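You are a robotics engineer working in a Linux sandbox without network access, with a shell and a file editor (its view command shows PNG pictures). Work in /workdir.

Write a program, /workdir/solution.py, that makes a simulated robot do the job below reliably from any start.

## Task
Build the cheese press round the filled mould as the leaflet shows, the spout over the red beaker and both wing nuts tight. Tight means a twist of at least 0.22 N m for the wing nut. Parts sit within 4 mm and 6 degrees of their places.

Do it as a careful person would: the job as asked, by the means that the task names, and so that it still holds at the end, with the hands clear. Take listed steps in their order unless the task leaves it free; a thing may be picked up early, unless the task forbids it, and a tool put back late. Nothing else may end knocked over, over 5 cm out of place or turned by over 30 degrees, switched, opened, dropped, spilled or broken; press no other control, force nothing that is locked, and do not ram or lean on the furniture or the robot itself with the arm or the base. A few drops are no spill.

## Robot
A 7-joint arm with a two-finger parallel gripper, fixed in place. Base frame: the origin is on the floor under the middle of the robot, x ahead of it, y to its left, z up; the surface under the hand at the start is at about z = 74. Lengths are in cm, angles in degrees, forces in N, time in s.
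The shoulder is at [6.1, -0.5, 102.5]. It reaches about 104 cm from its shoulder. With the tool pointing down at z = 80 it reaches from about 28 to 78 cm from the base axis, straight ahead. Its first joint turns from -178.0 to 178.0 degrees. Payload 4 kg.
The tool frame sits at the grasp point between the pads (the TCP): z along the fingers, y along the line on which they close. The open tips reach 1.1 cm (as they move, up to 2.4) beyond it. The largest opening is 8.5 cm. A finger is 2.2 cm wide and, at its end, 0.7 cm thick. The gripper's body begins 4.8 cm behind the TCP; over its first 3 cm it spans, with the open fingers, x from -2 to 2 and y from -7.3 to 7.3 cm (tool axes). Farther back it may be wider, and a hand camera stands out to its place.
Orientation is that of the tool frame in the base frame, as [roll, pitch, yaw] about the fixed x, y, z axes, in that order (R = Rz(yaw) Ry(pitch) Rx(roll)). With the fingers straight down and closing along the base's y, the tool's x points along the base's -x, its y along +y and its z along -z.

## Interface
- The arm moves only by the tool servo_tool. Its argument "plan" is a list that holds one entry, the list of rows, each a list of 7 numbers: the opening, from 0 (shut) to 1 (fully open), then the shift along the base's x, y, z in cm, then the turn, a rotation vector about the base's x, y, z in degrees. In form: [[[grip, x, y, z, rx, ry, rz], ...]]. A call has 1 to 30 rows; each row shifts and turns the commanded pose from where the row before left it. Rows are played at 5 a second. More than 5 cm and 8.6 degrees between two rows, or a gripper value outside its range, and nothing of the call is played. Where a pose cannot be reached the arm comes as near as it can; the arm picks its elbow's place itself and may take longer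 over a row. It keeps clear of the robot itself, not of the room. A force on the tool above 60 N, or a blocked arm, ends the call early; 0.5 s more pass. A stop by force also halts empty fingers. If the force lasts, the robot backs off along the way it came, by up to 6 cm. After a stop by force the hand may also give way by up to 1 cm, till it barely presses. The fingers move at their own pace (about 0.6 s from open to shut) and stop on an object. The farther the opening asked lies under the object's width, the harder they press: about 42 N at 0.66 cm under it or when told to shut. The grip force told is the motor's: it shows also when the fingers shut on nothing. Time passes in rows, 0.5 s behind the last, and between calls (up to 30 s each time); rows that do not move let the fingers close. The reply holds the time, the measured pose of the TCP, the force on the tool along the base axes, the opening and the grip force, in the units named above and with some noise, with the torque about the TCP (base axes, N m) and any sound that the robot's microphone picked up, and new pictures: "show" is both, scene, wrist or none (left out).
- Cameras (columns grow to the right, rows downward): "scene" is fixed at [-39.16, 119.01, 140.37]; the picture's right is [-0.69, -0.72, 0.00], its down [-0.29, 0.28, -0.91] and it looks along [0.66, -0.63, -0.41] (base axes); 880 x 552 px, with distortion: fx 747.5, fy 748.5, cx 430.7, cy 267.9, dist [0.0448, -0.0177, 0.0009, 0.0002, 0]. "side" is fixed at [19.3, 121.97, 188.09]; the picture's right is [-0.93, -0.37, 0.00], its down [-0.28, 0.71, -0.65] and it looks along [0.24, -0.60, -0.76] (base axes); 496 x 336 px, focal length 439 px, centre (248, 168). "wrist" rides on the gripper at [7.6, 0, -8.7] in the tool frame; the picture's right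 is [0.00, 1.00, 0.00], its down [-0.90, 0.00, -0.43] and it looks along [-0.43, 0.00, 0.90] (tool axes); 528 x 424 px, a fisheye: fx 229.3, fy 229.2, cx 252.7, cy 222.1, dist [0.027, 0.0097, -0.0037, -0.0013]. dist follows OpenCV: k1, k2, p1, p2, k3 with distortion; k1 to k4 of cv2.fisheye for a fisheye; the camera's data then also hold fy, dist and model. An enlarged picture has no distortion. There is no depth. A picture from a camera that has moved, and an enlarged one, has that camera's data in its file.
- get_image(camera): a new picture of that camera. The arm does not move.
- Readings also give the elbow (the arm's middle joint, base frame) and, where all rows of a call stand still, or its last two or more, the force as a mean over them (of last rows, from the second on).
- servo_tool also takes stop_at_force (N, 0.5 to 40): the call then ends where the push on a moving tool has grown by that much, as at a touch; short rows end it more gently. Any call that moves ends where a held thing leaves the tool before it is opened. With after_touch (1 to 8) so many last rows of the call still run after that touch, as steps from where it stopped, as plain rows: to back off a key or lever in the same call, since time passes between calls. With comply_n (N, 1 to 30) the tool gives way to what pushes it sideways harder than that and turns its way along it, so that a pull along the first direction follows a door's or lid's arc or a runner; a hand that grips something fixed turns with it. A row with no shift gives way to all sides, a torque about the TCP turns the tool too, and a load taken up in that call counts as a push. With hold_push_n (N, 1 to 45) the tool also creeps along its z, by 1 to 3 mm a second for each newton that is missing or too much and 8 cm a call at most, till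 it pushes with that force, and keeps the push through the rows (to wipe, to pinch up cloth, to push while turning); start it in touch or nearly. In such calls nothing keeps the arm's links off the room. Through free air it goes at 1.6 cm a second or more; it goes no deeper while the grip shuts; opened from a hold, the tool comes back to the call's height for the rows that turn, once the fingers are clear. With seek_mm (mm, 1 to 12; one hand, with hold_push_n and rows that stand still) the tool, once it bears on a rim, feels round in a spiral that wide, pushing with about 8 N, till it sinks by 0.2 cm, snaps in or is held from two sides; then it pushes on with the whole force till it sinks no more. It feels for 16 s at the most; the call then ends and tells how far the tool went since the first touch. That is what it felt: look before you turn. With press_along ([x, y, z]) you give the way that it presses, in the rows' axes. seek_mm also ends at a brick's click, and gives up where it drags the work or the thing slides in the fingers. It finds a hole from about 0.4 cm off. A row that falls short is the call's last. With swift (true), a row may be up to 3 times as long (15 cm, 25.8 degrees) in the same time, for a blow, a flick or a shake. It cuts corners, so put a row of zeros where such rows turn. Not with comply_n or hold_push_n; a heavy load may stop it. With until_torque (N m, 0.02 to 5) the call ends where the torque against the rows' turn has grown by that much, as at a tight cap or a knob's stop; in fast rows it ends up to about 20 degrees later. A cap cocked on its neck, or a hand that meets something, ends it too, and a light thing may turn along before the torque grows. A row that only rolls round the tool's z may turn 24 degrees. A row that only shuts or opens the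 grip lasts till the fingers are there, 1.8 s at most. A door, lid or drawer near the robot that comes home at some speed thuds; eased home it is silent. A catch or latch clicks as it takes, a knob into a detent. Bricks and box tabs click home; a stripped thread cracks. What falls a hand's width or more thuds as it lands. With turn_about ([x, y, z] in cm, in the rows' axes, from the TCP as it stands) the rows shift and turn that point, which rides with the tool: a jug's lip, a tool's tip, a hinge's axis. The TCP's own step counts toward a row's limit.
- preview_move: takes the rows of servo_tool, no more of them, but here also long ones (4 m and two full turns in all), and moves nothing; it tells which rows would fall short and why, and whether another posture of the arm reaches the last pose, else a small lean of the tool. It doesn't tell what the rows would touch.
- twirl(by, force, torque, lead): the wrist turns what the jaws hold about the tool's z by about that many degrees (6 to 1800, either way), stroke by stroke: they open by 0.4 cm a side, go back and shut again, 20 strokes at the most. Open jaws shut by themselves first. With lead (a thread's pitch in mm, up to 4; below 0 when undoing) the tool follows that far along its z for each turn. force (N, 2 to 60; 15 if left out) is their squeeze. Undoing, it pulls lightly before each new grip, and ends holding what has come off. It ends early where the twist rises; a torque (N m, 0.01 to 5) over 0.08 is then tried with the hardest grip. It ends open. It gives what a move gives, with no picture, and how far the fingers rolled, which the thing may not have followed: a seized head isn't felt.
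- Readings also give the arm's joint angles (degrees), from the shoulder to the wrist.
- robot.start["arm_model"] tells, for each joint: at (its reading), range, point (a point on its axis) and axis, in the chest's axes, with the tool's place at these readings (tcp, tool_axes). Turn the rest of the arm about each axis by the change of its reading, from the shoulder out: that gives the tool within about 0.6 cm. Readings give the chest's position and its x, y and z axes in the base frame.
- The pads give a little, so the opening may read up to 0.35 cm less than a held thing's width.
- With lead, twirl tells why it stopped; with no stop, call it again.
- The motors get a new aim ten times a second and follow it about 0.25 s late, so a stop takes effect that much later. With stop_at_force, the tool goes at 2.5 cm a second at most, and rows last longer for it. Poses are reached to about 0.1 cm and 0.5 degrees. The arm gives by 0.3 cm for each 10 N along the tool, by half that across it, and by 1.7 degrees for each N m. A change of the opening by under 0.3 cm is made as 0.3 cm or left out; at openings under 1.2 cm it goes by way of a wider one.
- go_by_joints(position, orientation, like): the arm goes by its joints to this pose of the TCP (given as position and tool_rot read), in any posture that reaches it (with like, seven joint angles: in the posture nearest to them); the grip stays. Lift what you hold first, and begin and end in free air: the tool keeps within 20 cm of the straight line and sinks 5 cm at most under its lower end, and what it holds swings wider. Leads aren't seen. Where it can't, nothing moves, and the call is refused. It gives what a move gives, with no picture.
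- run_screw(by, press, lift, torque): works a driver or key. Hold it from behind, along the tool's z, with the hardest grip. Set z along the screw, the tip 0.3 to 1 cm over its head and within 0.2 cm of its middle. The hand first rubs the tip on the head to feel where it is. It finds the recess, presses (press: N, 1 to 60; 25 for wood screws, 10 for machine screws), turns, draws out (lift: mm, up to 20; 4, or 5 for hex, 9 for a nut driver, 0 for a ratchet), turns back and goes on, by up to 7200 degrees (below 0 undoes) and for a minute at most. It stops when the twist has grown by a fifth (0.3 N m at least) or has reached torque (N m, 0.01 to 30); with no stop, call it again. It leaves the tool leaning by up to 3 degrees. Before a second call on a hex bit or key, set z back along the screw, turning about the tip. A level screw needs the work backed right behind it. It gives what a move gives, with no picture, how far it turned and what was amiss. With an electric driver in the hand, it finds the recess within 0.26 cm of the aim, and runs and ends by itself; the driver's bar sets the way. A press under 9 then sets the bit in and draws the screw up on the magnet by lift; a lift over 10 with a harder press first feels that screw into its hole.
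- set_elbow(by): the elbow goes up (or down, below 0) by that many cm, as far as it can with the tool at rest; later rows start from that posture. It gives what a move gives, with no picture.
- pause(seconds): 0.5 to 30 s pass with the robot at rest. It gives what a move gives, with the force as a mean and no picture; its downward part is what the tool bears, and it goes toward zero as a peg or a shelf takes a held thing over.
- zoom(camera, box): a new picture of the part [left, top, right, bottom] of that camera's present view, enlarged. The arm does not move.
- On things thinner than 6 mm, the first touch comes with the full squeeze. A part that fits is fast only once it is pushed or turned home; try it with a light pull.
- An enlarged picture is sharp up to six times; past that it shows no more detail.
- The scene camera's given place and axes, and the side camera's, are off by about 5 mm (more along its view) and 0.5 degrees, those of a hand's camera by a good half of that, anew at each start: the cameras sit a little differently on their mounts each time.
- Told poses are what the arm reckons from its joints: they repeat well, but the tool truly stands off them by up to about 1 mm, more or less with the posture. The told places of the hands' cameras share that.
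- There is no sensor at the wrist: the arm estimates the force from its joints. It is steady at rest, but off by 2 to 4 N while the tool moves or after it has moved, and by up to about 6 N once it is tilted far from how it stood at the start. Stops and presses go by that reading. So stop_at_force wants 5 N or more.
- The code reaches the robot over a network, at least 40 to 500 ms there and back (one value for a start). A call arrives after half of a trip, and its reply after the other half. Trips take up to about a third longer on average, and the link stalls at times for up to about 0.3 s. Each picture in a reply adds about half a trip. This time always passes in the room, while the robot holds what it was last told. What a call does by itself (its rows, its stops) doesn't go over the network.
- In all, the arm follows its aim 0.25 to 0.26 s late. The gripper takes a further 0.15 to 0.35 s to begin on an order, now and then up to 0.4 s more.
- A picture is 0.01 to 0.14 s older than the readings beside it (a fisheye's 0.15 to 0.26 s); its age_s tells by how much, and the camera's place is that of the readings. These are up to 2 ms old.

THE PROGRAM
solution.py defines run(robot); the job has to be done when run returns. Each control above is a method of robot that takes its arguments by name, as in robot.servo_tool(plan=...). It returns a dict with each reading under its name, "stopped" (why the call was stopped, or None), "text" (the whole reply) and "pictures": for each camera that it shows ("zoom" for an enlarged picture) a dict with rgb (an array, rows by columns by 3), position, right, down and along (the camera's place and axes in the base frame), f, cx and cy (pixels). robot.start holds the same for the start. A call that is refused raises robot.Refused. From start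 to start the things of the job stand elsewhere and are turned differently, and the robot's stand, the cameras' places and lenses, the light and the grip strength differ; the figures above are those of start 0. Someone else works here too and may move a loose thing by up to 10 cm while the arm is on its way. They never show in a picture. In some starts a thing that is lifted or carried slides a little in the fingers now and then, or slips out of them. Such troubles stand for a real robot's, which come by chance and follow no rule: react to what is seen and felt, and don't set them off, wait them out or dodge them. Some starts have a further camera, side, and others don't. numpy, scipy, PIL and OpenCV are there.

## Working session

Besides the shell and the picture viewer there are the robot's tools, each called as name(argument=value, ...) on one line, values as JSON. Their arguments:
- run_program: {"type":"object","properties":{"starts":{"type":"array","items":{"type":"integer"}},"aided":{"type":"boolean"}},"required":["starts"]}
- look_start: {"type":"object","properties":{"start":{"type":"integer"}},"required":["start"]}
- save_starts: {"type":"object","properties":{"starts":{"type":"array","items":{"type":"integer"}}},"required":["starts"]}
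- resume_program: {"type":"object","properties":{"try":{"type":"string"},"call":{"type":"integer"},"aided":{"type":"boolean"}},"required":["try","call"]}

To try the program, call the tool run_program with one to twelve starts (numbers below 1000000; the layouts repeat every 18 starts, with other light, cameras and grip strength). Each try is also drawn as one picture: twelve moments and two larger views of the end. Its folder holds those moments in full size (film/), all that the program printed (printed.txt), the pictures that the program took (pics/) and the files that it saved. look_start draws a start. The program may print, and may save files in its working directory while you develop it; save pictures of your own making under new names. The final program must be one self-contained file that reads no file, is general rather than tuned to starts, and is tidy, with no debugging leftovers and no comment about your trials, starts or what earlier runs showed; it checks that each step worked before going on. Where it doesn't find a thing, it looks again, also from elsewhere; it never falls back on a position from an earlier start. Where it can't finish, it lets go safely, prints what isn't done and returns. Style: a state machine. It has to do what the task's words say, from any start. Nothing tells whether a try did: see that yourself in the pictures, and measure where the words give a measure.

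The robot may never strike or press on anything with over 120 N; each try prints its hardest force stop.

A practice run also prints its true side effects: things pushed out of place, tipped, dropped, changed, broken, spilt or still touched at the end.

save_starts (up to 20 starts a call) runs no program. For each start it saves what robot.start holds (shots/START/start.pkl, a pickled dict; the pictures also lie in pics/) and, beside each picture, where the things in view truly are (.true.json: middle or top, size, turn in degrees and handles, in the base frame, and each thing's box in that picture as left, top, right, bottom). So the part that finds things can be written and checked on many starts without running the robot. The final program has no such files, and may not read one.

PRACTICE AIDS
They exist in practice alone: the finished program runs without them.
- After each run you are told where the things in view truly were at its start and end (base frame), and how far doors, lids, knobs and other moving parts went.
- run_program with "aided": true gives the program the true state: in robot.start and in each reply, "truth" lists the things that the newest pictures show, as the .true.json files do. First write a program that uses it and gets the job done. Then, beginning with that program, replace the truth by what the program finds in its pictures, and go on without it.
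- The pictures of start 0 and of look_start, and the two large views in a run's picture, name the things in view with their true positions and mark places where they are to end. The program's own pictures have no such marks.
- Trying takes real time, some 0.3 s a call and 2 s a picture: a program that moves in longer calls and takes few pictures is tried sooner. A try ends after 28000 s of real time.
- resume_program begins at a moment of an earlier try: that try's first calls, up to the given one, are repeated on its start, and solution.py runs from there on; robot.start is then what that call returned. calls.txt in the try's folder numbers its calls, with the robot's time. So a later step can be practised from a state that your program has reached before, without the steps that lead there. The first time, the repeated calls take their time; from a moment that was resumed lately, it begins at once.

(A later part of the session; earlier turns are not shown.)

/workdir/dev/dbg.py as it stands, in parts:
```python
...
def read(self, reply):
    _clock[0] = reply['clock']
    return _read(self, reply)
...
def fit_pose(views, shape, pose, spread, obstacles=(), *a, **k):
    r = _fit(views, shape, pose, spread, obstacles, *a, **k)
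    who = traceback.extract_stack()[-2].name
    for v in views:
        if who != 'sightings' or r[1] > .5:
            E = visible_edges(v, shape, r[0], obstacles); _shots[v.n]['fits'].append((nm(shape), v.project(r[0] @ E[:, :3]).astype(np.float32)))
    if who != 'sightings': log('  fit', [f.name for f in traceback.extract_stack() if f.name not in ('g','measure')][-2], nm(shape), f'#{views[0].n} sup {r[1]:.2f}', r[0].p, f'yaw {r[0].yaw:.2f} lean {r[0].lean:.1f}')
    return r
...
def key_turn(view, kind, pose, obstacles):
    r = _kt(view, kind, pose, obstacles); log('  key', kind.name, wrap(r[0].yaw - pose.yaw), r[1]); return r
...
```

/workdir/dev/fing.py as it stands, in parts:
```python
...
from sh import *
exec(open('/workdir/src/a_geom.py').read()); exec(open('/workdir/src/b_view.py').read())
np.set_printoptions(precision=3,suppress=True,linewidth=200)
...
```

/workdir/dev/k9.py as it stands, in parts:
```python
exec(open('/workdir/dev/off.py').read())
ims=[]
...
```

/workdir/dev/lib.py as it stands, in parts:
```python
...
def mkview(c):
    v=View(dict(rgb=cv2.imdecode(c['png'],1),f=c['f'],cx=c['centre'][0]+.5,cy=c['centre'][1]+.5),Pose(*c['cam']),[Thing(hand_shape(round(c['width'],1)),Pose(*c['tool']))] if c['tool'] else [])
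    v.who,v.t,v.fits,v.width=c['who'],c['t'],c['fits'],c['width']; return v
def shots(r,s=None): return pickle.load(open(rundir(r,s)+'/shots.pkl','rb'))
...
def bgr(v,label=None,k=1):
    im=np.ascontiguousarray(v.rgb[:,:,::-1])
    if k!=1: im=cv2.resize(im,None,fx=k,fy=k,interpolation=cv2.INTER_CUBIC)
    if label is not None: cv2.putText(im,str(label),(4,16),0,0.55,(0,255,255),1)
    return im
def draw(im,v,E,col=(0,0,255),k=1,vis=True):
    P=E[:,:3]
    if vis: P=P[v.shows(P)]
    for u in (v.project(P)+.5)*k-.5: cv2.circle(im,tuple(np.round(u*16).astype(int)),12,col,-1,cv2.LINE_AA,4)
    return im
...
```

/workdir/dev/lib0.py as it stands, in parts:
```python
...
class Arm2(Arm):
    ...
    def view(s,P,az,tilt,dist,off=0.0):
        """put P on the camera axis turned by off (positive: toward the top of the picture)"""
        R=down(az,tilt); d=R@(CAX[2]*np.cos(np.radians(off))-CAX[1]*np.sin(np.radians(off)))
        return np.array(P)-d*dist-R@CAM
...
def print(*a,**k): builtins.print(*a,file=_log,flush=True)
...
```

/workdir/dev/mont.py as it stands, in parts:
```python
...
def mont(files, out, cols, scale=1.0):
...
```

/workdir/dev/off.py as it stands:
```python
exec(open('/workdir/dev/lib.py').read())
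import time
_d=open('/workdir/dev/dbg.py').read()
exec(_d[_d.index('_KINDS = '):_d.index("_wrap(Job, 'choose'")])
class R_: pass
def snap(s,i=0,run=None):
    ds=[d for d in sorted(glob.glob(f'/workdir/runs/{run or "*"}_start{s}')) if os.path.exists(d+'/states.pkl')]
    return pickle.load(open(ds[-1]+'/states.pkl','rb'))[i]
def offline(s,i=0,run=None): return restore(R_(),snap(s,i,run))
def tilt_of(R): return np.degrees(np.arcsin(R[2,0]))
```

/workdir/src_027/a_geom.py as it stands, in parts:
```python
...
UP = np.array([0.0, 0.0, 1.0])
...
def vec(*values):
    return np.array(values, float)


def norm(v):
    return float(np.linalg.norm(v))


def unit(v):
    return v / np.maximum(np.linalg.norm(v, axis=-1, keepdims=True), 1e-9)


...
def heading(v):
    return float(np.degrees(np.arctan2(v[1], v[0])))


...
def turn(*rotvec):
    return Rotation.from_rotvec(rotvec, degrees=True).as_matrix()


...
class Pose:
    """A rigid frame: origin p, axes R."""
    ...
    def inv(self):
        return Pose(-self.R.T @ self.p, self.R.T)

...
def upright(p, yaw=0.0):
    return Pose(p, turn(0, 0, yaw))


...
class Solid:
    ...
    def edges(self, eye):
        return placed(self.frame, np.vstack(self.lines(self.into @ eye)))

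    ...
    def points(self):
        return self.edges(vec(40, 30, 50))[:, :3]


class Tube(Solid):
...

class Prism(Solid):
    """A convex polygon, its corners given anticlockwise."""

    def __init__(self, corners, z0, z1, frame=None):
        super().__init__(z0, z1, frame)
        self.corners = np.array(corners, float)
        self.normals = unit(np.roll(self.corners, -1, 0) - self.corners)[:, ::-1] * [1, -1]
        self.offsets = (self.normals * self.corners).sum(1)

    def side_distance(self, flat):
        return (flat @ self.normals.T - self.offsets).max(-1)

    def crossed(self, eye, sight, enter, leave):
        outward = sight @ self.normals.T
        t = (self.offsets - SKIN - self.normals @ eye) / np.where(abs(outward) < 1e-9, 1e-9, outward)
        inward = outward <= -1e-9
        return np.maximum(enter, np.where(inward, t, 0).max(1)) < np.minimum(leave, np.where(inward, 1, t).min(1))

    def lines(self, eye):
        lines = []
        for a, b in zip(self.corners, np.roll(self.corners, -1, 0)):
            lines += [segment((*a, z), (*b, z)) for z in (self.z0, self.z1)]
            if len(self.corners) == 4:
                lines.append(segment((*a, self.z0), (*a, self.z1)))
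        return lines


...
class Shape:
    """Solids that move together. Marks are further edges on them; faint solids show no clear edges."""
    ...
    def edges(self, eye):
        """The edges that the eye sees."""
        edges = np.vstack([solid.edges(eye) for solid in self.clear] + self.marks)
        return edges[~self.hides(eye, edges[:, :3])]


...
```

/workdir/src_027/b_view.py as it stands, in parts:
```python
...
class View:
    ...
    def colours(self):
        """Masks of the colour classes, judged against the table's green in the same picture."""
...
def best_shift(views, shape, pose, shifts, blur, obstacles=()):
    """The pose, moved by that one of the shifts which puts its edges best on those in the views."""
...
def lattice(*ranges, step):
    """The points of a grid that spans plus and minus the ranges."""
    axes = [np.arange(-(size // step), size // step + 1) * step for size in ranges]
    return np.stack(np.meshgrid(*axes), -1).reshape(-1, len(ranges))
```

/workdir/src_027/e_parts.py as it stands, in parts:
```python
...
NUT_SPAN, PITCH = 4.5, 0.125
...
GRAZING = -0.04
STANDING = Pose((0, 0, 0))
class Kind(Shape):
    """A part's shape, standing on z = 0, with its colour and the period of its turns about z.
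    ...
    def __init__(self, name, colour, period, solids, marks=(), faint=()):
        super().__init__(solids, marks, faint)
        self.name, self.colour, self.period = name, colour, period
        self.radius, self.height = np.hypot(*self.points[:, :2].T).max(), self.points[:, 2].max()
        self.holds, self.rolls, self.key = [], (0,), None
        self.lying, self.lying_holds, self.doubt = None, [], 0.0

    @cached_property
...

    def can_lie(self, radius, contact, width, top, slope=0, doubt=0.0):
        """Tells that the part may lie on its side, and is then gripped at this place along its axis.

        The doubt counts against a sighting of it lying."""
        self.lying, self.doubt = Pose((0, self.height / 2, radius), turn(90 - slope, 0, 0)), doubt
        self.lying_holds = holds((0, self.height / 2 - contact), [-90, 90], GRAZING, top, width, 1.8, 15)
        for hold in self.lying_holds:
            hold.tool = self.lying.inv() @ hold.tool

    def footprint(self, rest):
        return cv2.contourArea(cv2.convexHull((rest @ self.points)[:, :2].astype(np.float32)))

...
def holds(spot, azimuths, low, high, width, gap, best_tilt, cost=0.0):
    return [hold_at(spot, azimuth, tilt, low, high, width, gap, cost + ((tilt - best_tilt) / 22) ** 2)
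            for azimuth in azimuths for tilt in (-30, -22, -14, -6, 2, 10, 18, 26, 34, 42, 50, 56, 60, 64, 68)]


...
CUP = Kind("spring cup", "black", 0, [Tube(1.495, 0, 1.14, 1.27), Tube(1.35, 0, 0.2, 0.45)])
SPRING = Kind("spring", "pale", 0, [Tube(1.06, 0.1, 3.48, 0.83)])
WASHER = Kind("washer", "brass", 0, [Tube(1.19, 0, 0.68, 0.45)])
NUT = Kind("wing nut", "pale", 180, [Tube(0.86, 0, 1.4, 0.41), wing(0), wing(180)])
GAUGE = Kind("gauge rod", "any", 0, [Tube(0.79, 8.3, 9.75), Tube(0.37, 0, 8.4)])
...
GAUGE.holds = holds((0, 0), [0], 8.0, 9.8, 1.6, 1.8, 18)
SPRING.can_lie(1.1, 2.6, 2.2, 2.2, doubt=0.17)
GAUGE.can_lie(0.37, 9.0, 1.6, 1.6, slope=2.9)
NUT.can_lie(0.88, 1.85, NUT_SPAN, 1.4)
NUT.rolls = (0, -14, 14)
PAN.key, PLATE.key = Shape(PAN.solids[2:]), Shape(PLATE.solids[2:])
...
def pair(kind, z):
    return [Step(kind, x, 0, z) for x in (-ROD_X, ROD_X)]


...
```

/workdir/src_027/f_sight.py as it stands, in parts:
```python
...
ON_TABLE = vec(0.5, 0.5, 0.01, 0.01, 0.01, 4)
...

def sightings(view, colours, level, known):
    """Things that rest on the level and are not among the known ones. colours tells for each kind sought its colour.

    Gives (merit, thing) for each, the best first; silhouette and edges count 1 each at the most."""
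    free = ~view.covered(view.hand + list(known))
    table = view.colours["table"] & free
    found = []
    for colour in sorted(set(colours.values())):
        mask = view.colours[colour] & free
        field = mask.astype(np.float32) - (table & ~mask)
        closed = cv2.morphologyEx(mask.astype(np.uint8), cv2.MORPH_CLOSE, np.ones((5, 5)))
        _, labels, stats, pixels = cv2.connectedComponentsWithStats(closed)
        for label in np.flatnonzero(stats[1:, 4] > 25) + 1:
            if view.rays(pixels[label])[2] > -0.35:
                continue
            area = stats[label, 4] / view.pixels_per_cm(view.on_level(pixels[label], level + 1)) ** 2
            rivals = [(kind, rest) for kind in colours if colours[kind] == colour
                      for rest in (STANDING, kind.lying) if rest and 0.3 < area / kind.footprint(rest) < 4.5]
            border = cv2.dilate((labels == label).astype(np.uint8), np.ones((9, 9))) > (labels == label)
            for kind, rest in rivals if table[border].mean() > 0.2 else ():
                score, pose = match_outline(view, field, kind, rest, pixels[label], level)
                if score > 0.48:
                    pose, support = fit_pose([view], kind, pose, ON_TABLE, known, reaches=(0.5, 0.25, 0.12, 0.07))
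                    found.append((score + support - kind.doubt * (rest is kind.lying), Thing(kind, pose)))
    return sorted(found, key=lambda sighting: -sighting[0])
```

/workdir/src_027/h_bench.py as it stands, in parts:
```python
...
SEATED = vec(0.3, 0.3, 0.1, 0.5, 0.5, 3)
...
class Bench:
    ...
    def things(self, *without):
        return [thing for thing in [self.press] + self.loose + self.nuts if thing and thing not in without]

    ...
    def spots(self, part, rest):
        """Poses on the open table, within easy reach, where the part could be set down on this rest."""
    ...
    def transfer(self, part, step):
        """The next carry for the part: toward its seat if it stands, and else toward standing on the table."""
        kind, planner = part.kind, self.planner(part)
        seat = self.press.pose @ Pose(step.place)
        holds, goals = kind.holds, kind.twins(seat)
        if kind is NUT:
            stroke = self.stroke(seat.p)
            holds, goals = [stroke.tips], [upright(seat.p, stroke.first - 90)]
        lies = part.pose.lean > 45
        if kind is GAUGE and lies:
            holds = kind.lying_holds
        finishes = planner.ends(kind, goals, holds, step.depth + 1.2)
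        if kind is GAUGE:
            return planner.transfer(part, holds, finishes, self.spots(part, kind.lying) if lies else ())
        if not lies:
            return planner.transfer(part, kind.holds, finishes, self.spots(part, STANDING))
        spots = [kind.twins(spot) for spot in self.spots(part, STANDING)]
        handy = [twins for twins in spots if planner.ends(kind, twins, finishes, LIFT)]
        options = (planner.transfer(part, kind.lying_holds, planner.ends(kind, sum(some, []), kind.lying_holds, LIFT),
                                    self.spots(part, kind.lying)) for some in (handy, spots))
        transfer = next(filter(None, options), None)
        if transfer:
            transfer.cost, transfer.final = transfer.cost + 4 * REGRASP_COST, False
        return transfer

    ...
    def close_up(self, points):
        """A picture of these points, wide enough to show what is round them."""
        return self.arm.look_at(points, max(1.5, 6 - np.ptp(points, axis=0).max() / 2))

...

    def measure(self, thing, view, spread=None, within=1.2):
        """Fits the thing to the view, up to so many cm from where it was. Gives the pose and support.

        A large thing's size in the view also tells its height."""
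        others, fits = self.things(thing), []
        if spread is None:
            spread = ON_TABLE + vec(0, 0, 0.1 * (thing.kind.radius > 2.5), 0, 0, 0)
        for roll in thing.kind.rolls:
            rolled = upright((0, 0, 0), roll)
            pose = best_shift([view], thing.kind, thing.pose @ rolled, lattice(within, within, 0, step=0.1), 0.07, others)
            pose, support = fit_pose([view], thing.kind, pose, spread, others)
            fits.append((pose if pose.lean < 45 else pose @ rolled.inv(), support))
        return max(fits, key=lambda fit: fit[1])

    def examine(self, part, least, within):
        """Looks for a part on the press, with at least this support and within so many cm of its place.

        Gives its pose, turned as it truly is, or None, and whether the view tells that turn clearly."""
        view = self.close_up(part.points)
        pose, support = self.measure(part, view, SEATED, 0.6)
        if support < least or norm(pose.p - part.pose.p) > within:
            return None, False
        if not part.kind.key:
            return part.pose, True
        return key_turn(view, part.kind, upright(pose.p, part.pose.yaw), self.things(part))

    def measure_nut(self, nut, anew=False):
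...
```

View /workdir/v/a.png

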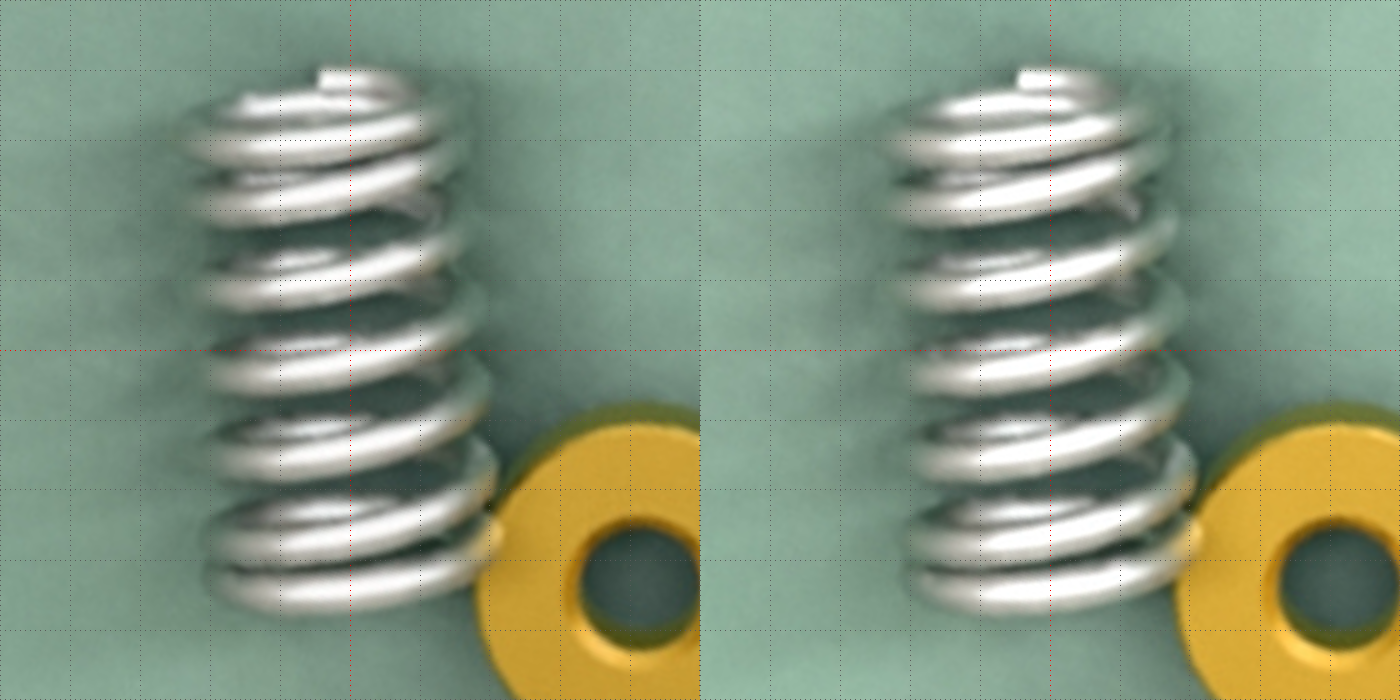

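```bash
cd /workdir; python3 - <<'E'
import re
def sub(f,a,b):
    s=open(f).read(); assert s.count(a)==1,(f,a,s.count(a)); open(f,'w').write(s.replace(a,b))
sub('src/a_geom.py','''class Prism(Solid):''','''class Coil(Tube):
    """A tube of wound wire. Seen from the side, it shows the edges of its turns."""

    pitch = 0.57

    def lines(self, eye):
        if abs(unit(eye - self.z1 / 2 * UP)[2]) > 0.75:
            return super().lines(eye)
        turns = np.radians(heading(eye) + np.linspace(-56, 56, 9))
        rise, flat = self.pitch / (2 * np.pi), np.c_[np.cos(turns), np.sin(turns)]
        tangents = unit(np.c_[flat[:, ::-1] * [-1, 1], np.full(len(turns), rise)])
        return [np.c_[self.outer * flat, z + rise * (turns - turns.mean()), tangents]
                for z in np.arange(self.z0, self.z1, self.pitch / 2)]


class Prism(Solid):''')
sub('src/e_parts.py','Kind("spring", "pale", 0, [Tube(1.06','Kind("spring", "pale", 0, [Coil(1.06')
sub('src/e_parts.py','''        self.holds, self.rolls, self.key = [], (0,), None
        self.lying, self.lying_holds, self.doubt = None, [], 0.0
''','''        self.holds, self.rolls, self.key = [], (0,), None
        self.lying, self.lying_holds = [], []
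''')
s=open('src/e_parts.py').read()
a=s.index('    def can_lie'); b=s.index('    def footprint')
s=s[:a]+'''    def can_lie(self, slope, contact, width, top):
        """Tells that the part may lie on its side, its axis rising by this slope.

        It is then gripped at the contact, a place along its axis. The first way to lie is the one liked best."""
        points = self.points @ turn(90 - slope, 0, 0).T
        rest = Pose((0, self.height / 2, -points[:, 2].min()), turn(90 - slope, 0, 0))
        for hold in holds(rest @ (contact * UP), [-90, 90], GRAZING, top, width, 1.8, 15, 2 * len(self.lying)):
            hold.tool = rest.inv() @ hold.tool
            self.lying_holds.append(hold)
        self.lying.append(rest)

'''+s[b:]
a=s.index('SPRING.can_lie'); b=s.index('NUT.rolls')
s=s[:a]+'''SPRING.can_lie(0, 2.6, 2.2, 2.2)
GAUGE.can_lie(2.9, 9.0, 1.6, 1.6)
NUT.can_lie(0, 1.85, NUT_SPAN, 1.4)
NUT.can_lie(-35, 1.9, NUT_SPAN, 0.8)
'''+s[b:]
open('src/e_parts.py','w').write(s)
sub('src/f_sight.py','for rest in (STANDING, kind.lying) if rest and 0.3','for rest in [STANDING] + kind.lying if 0.3')
sub('src/f_sight.py','score + support - kind.doubt * (rest is kind.lying)','score + support')
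sub('src/h_bench.py','self.spots(part, kind.lying) if lies','self.spots(part, kind.lying[0]) if lies')
sub('src/h_bench.py','self.spots(part, kind.lying)) for','self.spots(part, kind.lying[0])) for')
E
cat > dev/k10.py <<'E'
exec(open('/workdir/dev/off.py').read())
print([ (k.name,[r.p for r in k.lying]) for k in (SPRING,GAUGE,NUT)])
ims=[]
for s,i in [(63,121),(63,122),(63,120),(66,266),(66,178),(71,162),(55,188),(55,136),(55,192),(55,140),(66,244),(66,319)]:
    v=mkview(shots(27,s)[i]); im=bgr(v,f'{s}:{i}')
    r=sightings(v,{k:k.colour for k in (SPRING,NUT)},74,[])
    print(s,i,[(t.kind.name,round(m,2),round(t.pose.lean)) for m,t in r][:6])
    if r:
        t=r[0][1]; draw(im,v,t.edges(v.camera.p))
        if t.kind is NUT:
            p,sp=fit_pose([v],NUT,t.pose,vec(.5,.5,.05,5,5,4)); print('   free',round(sp,2),round(p.lean,1),(p.p-t.pose.p))
    ims.append(im)
mont(ims,'/workdir/v/a.png',4,.75)
E
python3 dev/k10.py
```

```text
[('spring', [array([0.  , 1.66, 0.35])]), ('gauge rod', [array([0.  , 4.88, 0.37])]), ('wing nut', [array([0.  , 1.18, 0.86]), array([0.  , 1.18, 1.51])])]
63 121 []
63 122 []
63 120 [('spring', 1.55, 90), ('wing nut', 1.2, 125), ('wing nut', 1.11, 90)]
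66 266 [('spring', 1.53, 90), ('wing nut', 1.34, 90), ('wing nut', 1.34, 125)]
66 178 []
71 162 [('wing nut', 1.63, 125), ('wing nut', 1.17, 90), ('wing nut', 0.92, 0), ('spring', 0.83, 90)]
   free 0.71 123.8 [-0. -0. -0.]
55 188 [('wing nut', 1.48, 125), ('wing nut', 1.33, 90), ('spring', 0.77, 90)]
   free 0.69 119.8 [-0.06  0.03 -0.01]
55 136 [('wing nut', 1.27, 90), ('wing nut', 0.86, 125), ('spring', 0.82, 90), ('wing nut', 0.79, 0)]
   free 0.71 89.7 [ 0.03 -0.    0.  ]
55 192 [('wing nut', 1.49, 125), ('wing nut', 0.84, 90)]
   free 0.67 124.1 [-0.01  0.01 -0.03]
55 140 [('wing nut', 0.91, 90)]
   free 0.53 91.3 [-0.05 -0.18 -0.  ]
66 244 [('wing nut', 0.99, 90), ('wing nut', 0.88, 125), ('spring', 0.77, 90)]
   free 0.74 91.9 [-0.09 -0.21 -0.05]
66 319 [('wing nut', 1.63, 125), ('wing nut', 1.06, 90), ('spring', 0.72, 90)]
   free 0.74 123.8 [-0.01 -0.01 -0.02]
```

View /workdir/v/a.png

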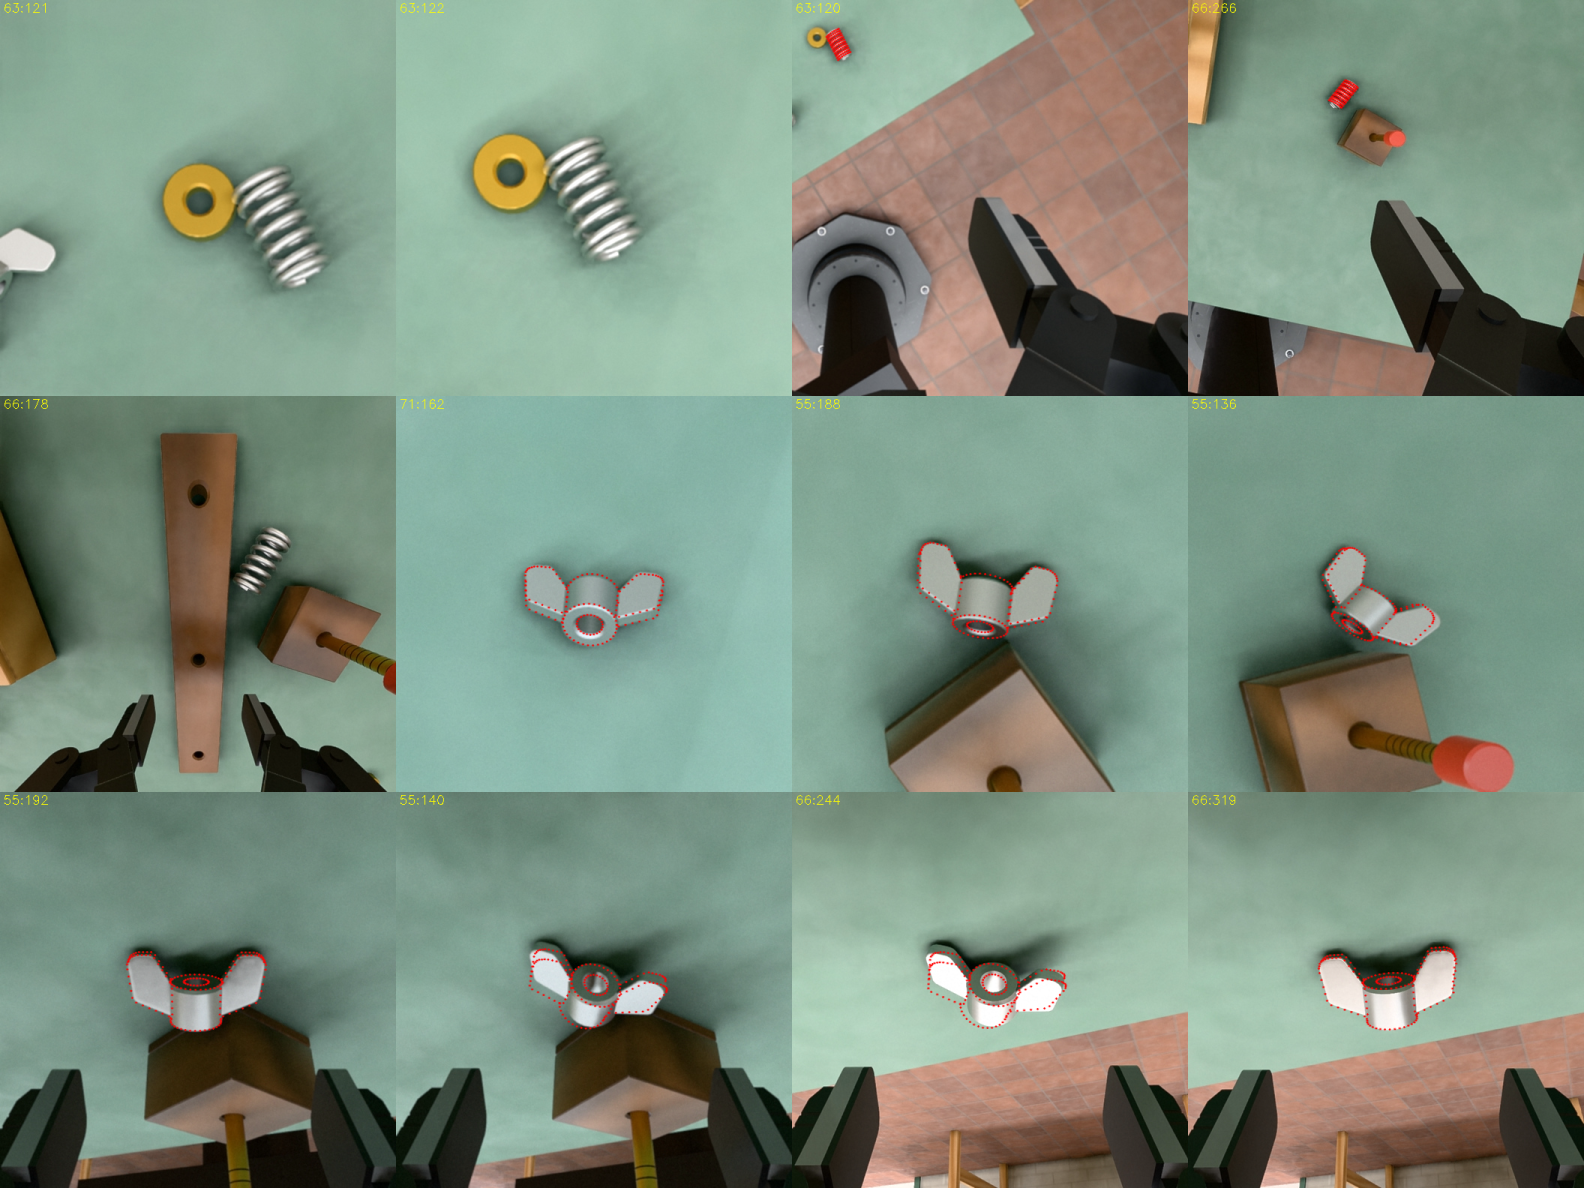

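```bash
cd /workdir; python3 - <<'E'
def sub(f,a,b):
    s=open(f).read(); assert s.count(a)==1,(f,a,s.count(a)); open(f,'w').write(s.replace(a,b))
sub('src/a_geom.py','self.edges(vec(40, 30, 50))','self.edges(vec(40, 30, 90))')
sub('src/e_parts.py','NUT.can_lie(-35,','NUT.can_lie(-34,')
sub('src/f_sight.py','''def sightings(''','''def best_roll(kind, pose, fit):
    """The best of the fits that start from the pose at each of the kind's rolls. A lying pose is given unrolled."""
    fits = []
    for roll in kind.rolls:
        rolled = upright((0, 0, 0), roll)
        found, support = fit(pose @ rolled)
        fits.append((found if found.lean < 45 else found @ rolled.inv(), support))
    return max(fits, key=lambda pair: pair[1])


def sightings(''')
sub('src/f_sight.py','''    found = []
    for colour''','''    crack = int(np.clip(0.2 * view.f / (view.camera.p[2] - level), 2, 9)) * 2 + 1
    found = []
    for colour''')
sub('src/f_sight.py','''        mask = view.colours[colour] & free
        field = mask.astype(np.float32) - (table & ~mask)
        closed = cv2.morphologyEx(mask.astype(np.uint8), cv2.MORPH_CLOSE, np.ones((5, 5)))
        _, labels, stats, pixels = cv2.connectedComponentsWithStats(closed)
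''','''        mask = cv2.morphologyEx((view.colours[colour] & free).astype(np.uint8), cv2.MORPH_CLOSE,
                                cv2.getStructuringElement(cv2.MORPH_ELLIPSE, (crack, crack)))
        field = mask.astype(np.float32) - (table & (mask == 0))
        _, labels, stats, pixels = cv2.connectedComponentsWithStats(mask)
''')
sub('src/f_sight.py','''                    pose, support = fit_pose([view], kind, pose, ON_TABLE, known, reaches=(0.5, 0.25, 0.12, 0.07))
''','''                    pose, support = best_roll(kind, pose, lambda start: fit_pose([view], kind, start, ON_TABLE, known,
                                                                                 reaches=(0.5, 0.25, 0.12, 0.07)))
''')
sub('src/h_bench.py','''        others, fits = self.things(thing), []
        if spread is None:
            spread = ON_TABLE + vec(0, 0, 0.1 * (thing.kind.radius > 2.5), 0, 0, 0)
        for roll in thing.kind.rolls:
            rolled = upright((0, 0, 0), roll)
            pose = best_shift([view], thing.kind, thing.pose @ rolled, lattice(within, within, 0, step=0.1), 0.07, others)
            pose, support = fit_pose([view], thing.kind, pose, spread, others)
            fits.append((pose if pose.lean < 45 else pose @ rolled.inv(), support))
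        return max(fits, key=lambda fit: fit[1])
''','''        def fit(start):
            pose = best_shift([view], kind, start, lattice(within, within, 0, step=0.1), 0.07, others)
            return fit_pose([view], kind, pose, ON_TABLE + vec(0, 0, 0.1 * (kind.radius > 2.5), 0, 0, 0), others)

        kind, others = thing.kind, self.things(thing)
        return best_roll(kind, thing.pose, fit)
''')
sub('src/h_bench.py','def measure(self, thing, view, spread=None, within=1.2):','def measure(self, thing, view, within=1.2):')
sub('src/h_bench.py','''        view = self.close_up(part.points)
        pose, support = self.measure(part, view, SEATED, 0.6)
        if support < least or norm(pose.p - part.pose.p) > within:
            return None, False
        if not part.kind.key:
            return part.pose, True
        return key_turn(view, part.kind, upright(pose.p, part.pose.yaw), self.things(part))
''','''        view, others = self.close_up(part.points), self.things(part)
        shape = Shape(part.kind.solids, part.kind.marks)
        for play in (0.3, 0.6, 0):
            pose = best_shift([view], shape, part.pose, lattice(play, play, 0, step=0.075), 0.07, others)
            pose, support = fit_pose([view], shape, pose, SEATED, others)
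            if support >= least and norm(pose.p - part.pose.p) < within:
                return key_turn(view, part.kind, upright(pose.p, part.pose.yaw), others) if part.kind.key else (part.pose, True)
        return None, False
''')
E
python3 dev/k10.py; cat dev/c2.py
```

```text
[('spring', [array([0.  , 1.74, 1.06])]), ('gauge rod', [array([0.  , 4.88, 0.37])]), ('wing nut', [array([0.  , 1.18, 0.86]), array([0.  , 1.18, 1.5 ])])]
63 121 [('spring', 1.42, 90), ('wing nut', 1.07, 124), ('wing nut', 1.05, 90), ('wing nut', 1.0, 0)]
63 122 [('spring', 1.43, 90), ('wing nut', 1.07, 90), ('wing nut', 1.03, 124), ('wing nut', 0.97, 0)]
63 120 [('spring', 1.62, 90), ('wing nut', 1.26, 124), ('wing nut', 1.17, 90), ('wing nut', 1.09, 0)]
66 266 [('spring', 1.61, 90), ('wing nut', 1.4, 124), ('wing nut', 1.26, 0), ('wing nut', 1.24, 90)]
66 178 [('spring', 1.42, 90), ('wing nut', 1.01, 124), ('wing nut', 1.01, 90)]
71 162 [('wing nut', 1.67, 124), ('wing nut', 1.24, 90), ('wing nut', 1.0, 0), ('spring', 0.86, 90)]
   free 0.71 123.8 [ 0. -0. -0.]
55 188 [('wing nut', 1.52, 124), ('wing nut', 1.32, 90), ('spring', 0.8, 90)]
   free 0.69 119.8 [-0.05  0.01 -0.01]
55 136 [('wing nut', 1.49, 90), ('wing nut', 0.98, 124), ('spring', 0.78, 0), ('wing nut', 0.78, 0), ('spring', 0.72, 90)]
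   free 0.69 89.8 [-0.01 -0.01  0.  ]
55 192 [('wing nut', 1.47, 124), ('wing nut', 0.95, 90)]
   free 0.67 124.0 [-0.02  0.02 -0.03]
55 140 [('wing nut', 1.3, 90), ('wing nut', 0.94, 124)]
   free 0.46 93.5 [-0.13  0.01 -0.01]
66 244 [('wing nut', 1.5, 90), ('wing nut', 1.01, 124), ('spring', 0.79, 90)]
   free 0.43 91.2 [-0.1   0.01 -0.01]
66 319 [('wing nut', 1.62, 124), ('wing nut', 1.08, 90), ('spring', 0.88, 90)]
   free 0.75 123.8 [-0.01 -0.01 -0.01]
exec(open('/workdir/dev/lib.py').read())
import re,time
mode=sys.argv[1]; runs=[(22,int(s)) for s in sys.argv[2].split(',')]
for r,s in runs:
    S=shots(r,s); TT=[(k,p.p) for k,p in true_things(s) if k is not GAUGE]
    L=open(rundir(r,s)+'/log.txt',errors='ignore').read(); L=L[:L.index('leaflet')]
    for m in re.finditer(r'found wing nut \[(.*?)\]',L): TT.append((NUT,vec(*map(float,m[1].split()))))
    best={i:[0,0] for i in range(len(TT))}; wrong=[]; t0=time.time()
    kinds={k:(k.colour if mode=='own' else 'any') for k in LOOSE_KINDS+[BASE]}
    for n,c in enumerate(S):
        if 'calibrate/' in c['who']: break
        if 'scan' not in c['who']: continue
        v=mkview(c); close='close_up' in c['who']; seen=[]
        for merit,t in sightings(v,kinds,74,[]):
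            mid=t.points.mean(0)
            if any(norm(mid-o)<2 for o in seen): continue
            seen.append(mid)
            hit=[i for i,(k,p) in enumerate(TT) if k is t.kind and norm((p-t.pose.p)[:2])<1.6 and (k is NUT or t.pose.lean<45)]
            if hit: best[hit[0]][close]=max(best[hit[0]][close],merit)
            elif merit>(1.2 if close else 1.3): wrong.append(f'#{n}{"c" if close else ""} {t.kind.name}{" L" if t.pose.lean>45 else ""} {merit:.2f}@'+min(TT,key=lambda x:norm(x[1]-t.pose.p))[0].name)
    print(s,f'{time.time()-t0:.0f}s weak:',[f'{TT[i][0].name} {a:.2f}/{b:.2f}' for i,(a,b) in best.items() if a<1.15 or b<1.4],'wrong:',wrong,flush=True)
```

View /workdir/v/a.png

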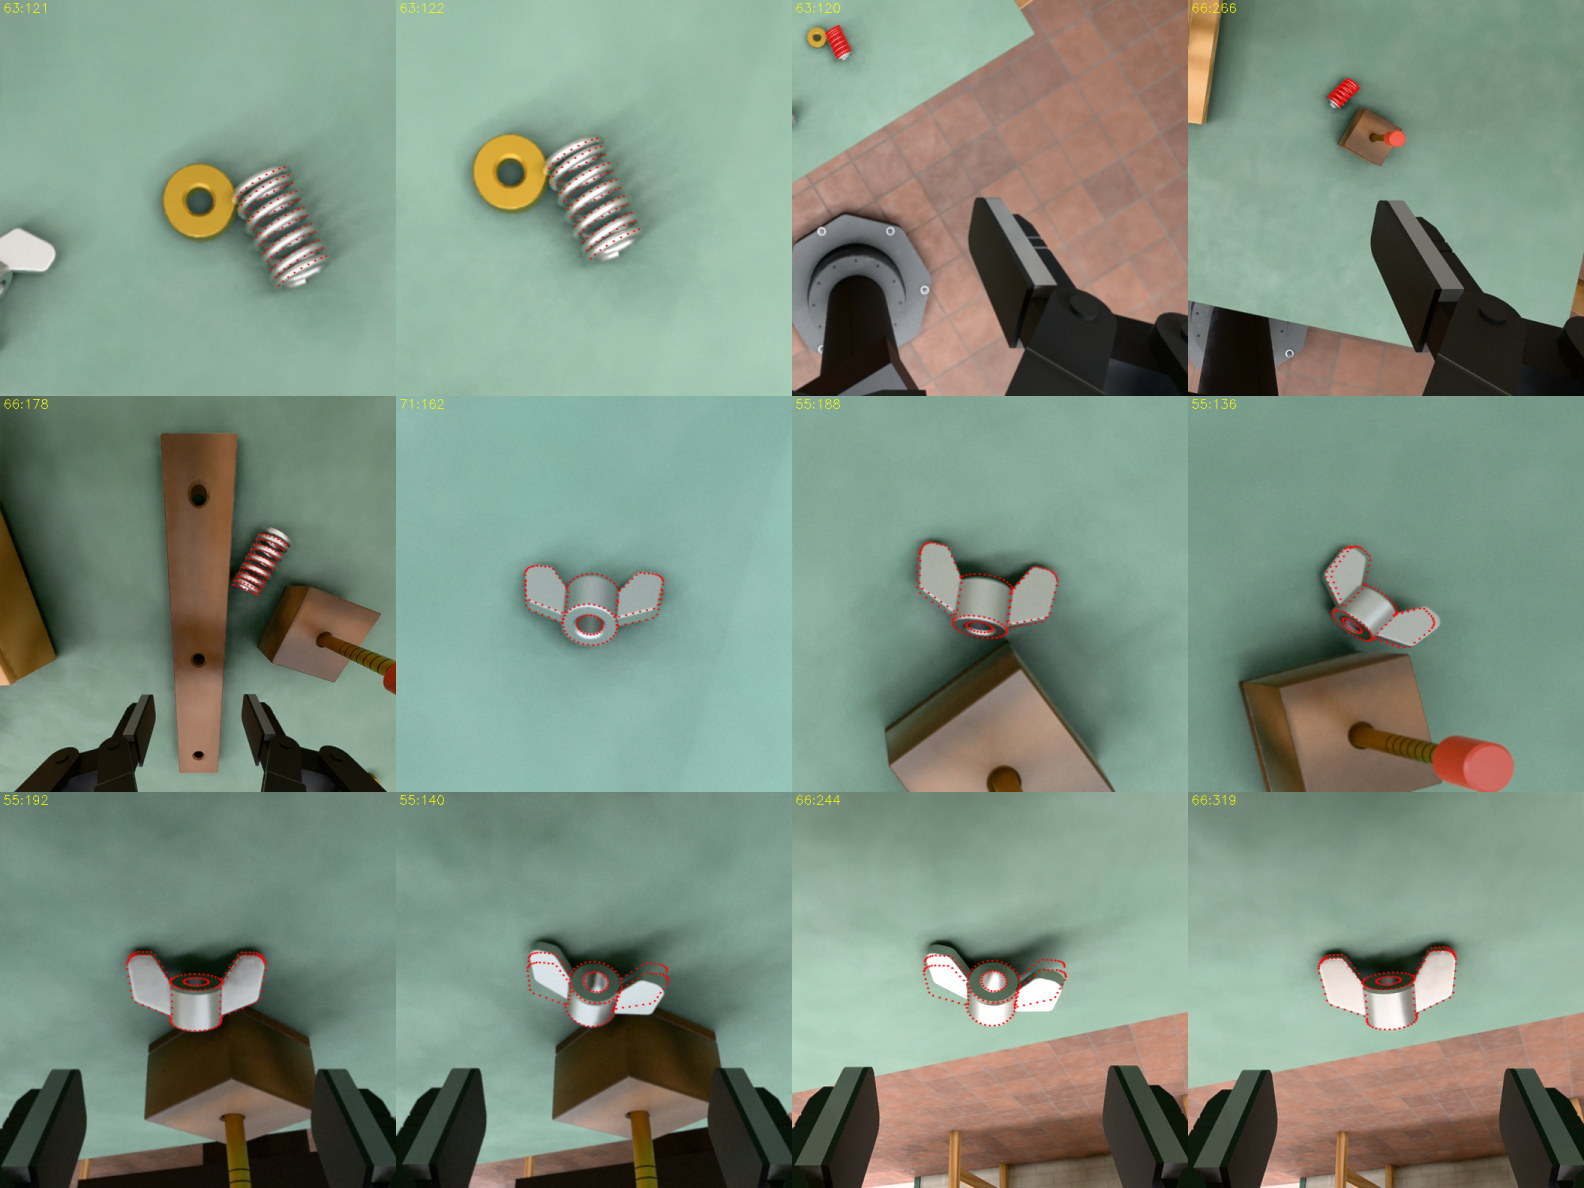

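```bash
cd /workdir; (python3 dev/c2.py own 18,19,21,23,24,25 > /tmp/c2a.txt &) ; grep -a -v -E "  q \[|found|fit_base" runs/027_start66/log.txt | awk -F'[][]' '$2>=669 && $2<=1010' | cut -c1-135 | grep -a -v "sup 0.[0-4]" | head -70
```

```text
[669]   fit examine washer #195 sup 0.95 [62.48 19.26 95.36] yaw 20.64 lean 0.1
[669] == wing nut cost 37.4 tilt -30 az 43->-30 [0.   1.53 2.46]
[678]   fit approach wing nut #196 sup 0.68 [36.3  37.85 74.9 ] yaw 132.47 lean 90.0
[685]   feel short 0.0 off mm [ 0.17 -0.03 -0.27] F [0.3 0.  0.5]
[686]   grip 3.5 4.49 21.3
[688]   fit measure_held wing nut #197 sup 0.74 [36.2  37.81 78.86] yaw 132.54 lean 90.7
[688]   fit measure_held wing nut #197 sup 0.75 [36.18 37.79 78.86] yaw 132.55 lean 90.9
[688]     held d [-0.04 -0.   -0.02] [ 0.06 -0.49 -0.03]
[696]   fit measure_held wing nut #198 sup 0.74 [38.07 52.97 77.89] yaw 59.82 lean 0.8
[696]   fit measure_held wing nut #198 sup 0.72 [38.15 52.93 77.59] yaw 59.94 lean 0.5
[696]     held d [-0.09 -0.01 -0.01] [0.02 0.45 0.04]
[698]   STOP stopped in row 6: the held thing left the tool; the commanded pose is now the measured one [] [  89.7   79.    18.6   45.6
[699]   feel short 0.0 off mm [-0.7  -0.18  0.31] F [-1.   2.7 -0.2]
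[703]   feel short 0.0 off mm [-0.4  -0.29 -0.39] F [-0.7  2.3  0.2]
[706] == wing nut cost 1.6 tilt 16 az -30->74 [-0.   -0.32  2.92]
[713] SETBACK the wing nut is not where it was
[713] RECOVER the wing nut is not where it was
[732]   fit add gauge rod #208 sup 0.96 [56.86 -4.49 74.52] yaw 73.77 lean 0.0
[732] == wing nut cost 35.7 tilt 50 az -30->-0 [-0.    1.34  2.65]
[745]   fit approach wing nut #214 sup 0.56 [36.08 52.91 74.9 ] yaw -122.72 lean 90.0
[745]   fit approach wing nut #214 sup 0.64 [36.11 52.95 74.9 ] yaw -121.05 lean 90.0
[745]   fit approach wing nut #214 sup 0.55 [36.1  52.92 74.9 ] yaw -124.22 lean 90.0
[752]   feel short 0.0 off mm [ 0.16 -0.58 -0.66] F [0.1 1.8 0.2]
[754]   grip 3.5 4.39 23.4
[755]   STOP stopped in row 6: the held thing left the tool; the commanded pose is now the measured one [] [  88.9   70.8   15.1   50.6
[755] SETBACK the arm was stopped on its way: stopped in row 6: the held thing left the tool; the commanded pose is now the measured on
[755] RECOVER the arm was stopped on its way: stopped in row 6: the held thing left the tool; the commanded pose is now the measured on
[775]   fit add gauge rod #223 sup 0.96 [56.87 -4.48 74.52] yaw 75.21 lean 0.0
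[775] == wing nut cost 37.8 tilt -30 az -42->240 [0.   1.53 2.46]
[788]   fit approach wing nut #229 sup 0.61 [37.24 52.74 74.9 ] yaw 44.68 lean 90.0
[794]   feel short 0.0 off mm [-0.19  0.53 -0.81] F [ 1.7 -1.1  1.5]
[796] SETBACK the fingers missed the wing nut
[796] RECOVER the fingers missed the wing nut
[816]   fit add gauge rod #238 sup 0.97 [56.87 -4.48 74.52] yaw 72.83 lean 0.0
[816] == wing nut cost 40.7 tilt -30 az -22->240 [0.   1.53 2.46]
[830]   fit approach wing nut #244 sup 0.59 [37.18 53.3  74.9 ] yaw 63.68 lean 90.0
[836]   feel short 0.0 off mm [-0.67  0.13  0.06] F [1.7 0.  0.6]
[838] SETBACK the fingers missed the wing nut
[838] RECOVER the fingers missed the wing nut
[857]   fit add gauge rod #253 sup 0.96 [56.84 -4.47 74.52] yaw 75.19 lean 0.0
[857] == wing nut cost 40.7 tilt -30 az -21->240 [0.   1.53 2.46]
[878]   feel short 0.0 off mm [ 0.44  0.19 -0.56] F [ 0.9 -1.7  0.8]
[880] SETBACK the fingers missed the wing nut
[880] RECOVER the fingers missed the wing nut
[899]   fit add gauge rod #268 sup 0.97 [56.85 -4.48 74.52] yaw 72.91 lean 0.0
[899] == wing nut cost 40.7 tilt -30 az -21->240 [0.   1.53 2.46]
[919]   feel short 0.0 off mm [0.09 0.49 0.05] F [ 1.7 -0.3  1.3]
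[920] SETBACK the fingers missed the wing nut
[920] RECOVER the fingers missed the wing nut
[940]   fit add gauge rod #283 sup 0.96 [56.87 -4.47 74.52] yaw 72.67 lean 0.0
[940] == wing nut cost 43.7 tilt -30 az -20->240 [0.   1.53 2.46]
[961]   feel short 0.0 off mm [-0.01 -0.12  0.38] F [-0.1 -1.5 -0.2]
[962] SETBACK the fingers missed the wing nut
[962] RECOVER the fingers missed the wing nut
[982]   fit add gauge rod #298 sup 0.97 [56.86 -4.47 74.52] yaw 72.58 lean 0.0
[982] == wing nut cost 43.7 tilt -30 az -20->240 [0.   1.53 2.46]
[1003]   feel short 0.0 off mm [ 0.26  0.3  -0.33] F [ 1.7 -0.9  1.1]
[1004] SETBACK the fingers missed the wing nut
[1004] RECOVER the fingers missed the wing nut
```

```bash
cd /workdir; cat /tmp/c2a.txt | cut -c1-420; echo; head -6 dev/c2_own.txt | cut -c1-420; cat dev/k5.py
```

```text
18 22s weak: ['pan 1.58/1.33'] wrong: []

21 33s weak: [] wrong: []
25 32s weak: ['pan 1.72/1.31'] wrong: []
18 15s weak: ['pan 1.57/1.32'] wrong: []
19 25s weak: [] wrong: ['#34 wing nut 1.31@spring', '#39 top bar 1.58@pressure bar']
23 21s weak: ['base 1.07/1.72'] wrong: ['#34c spring L 1.22@wing nut']
24 16s weak: [] wrong: []
exec(open('/workdir/dev/off.py').read())
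# planning regression: every choose of the given run's snapshots for washers and nuts
for s in (31,33,37,38,39,40,42,44,45,46,47,52):
    S=pickle.load(open(f'/workdir/runs/025_start{s}/states.pkl','rb')); out=[]; seen=set()
    for st in S:
        if st['tag'] in('washer','wing nut') and (st['done'],len(out)>99) not in seen:
            seen.add((st['done'],False)); j=restore(R_(),st); t0=time.time()
            try: j.choose(); t=j.transfer; out.append(f"{st['tag']} {t.cost:.1f} t{tilt_of(t.source.R@t.hold.tool.R):.0f} {time.time()-t0:.0f}s")
            except Setback as e: out.append(str(e))
    print(s,' | '.join(out),flush=True)
```

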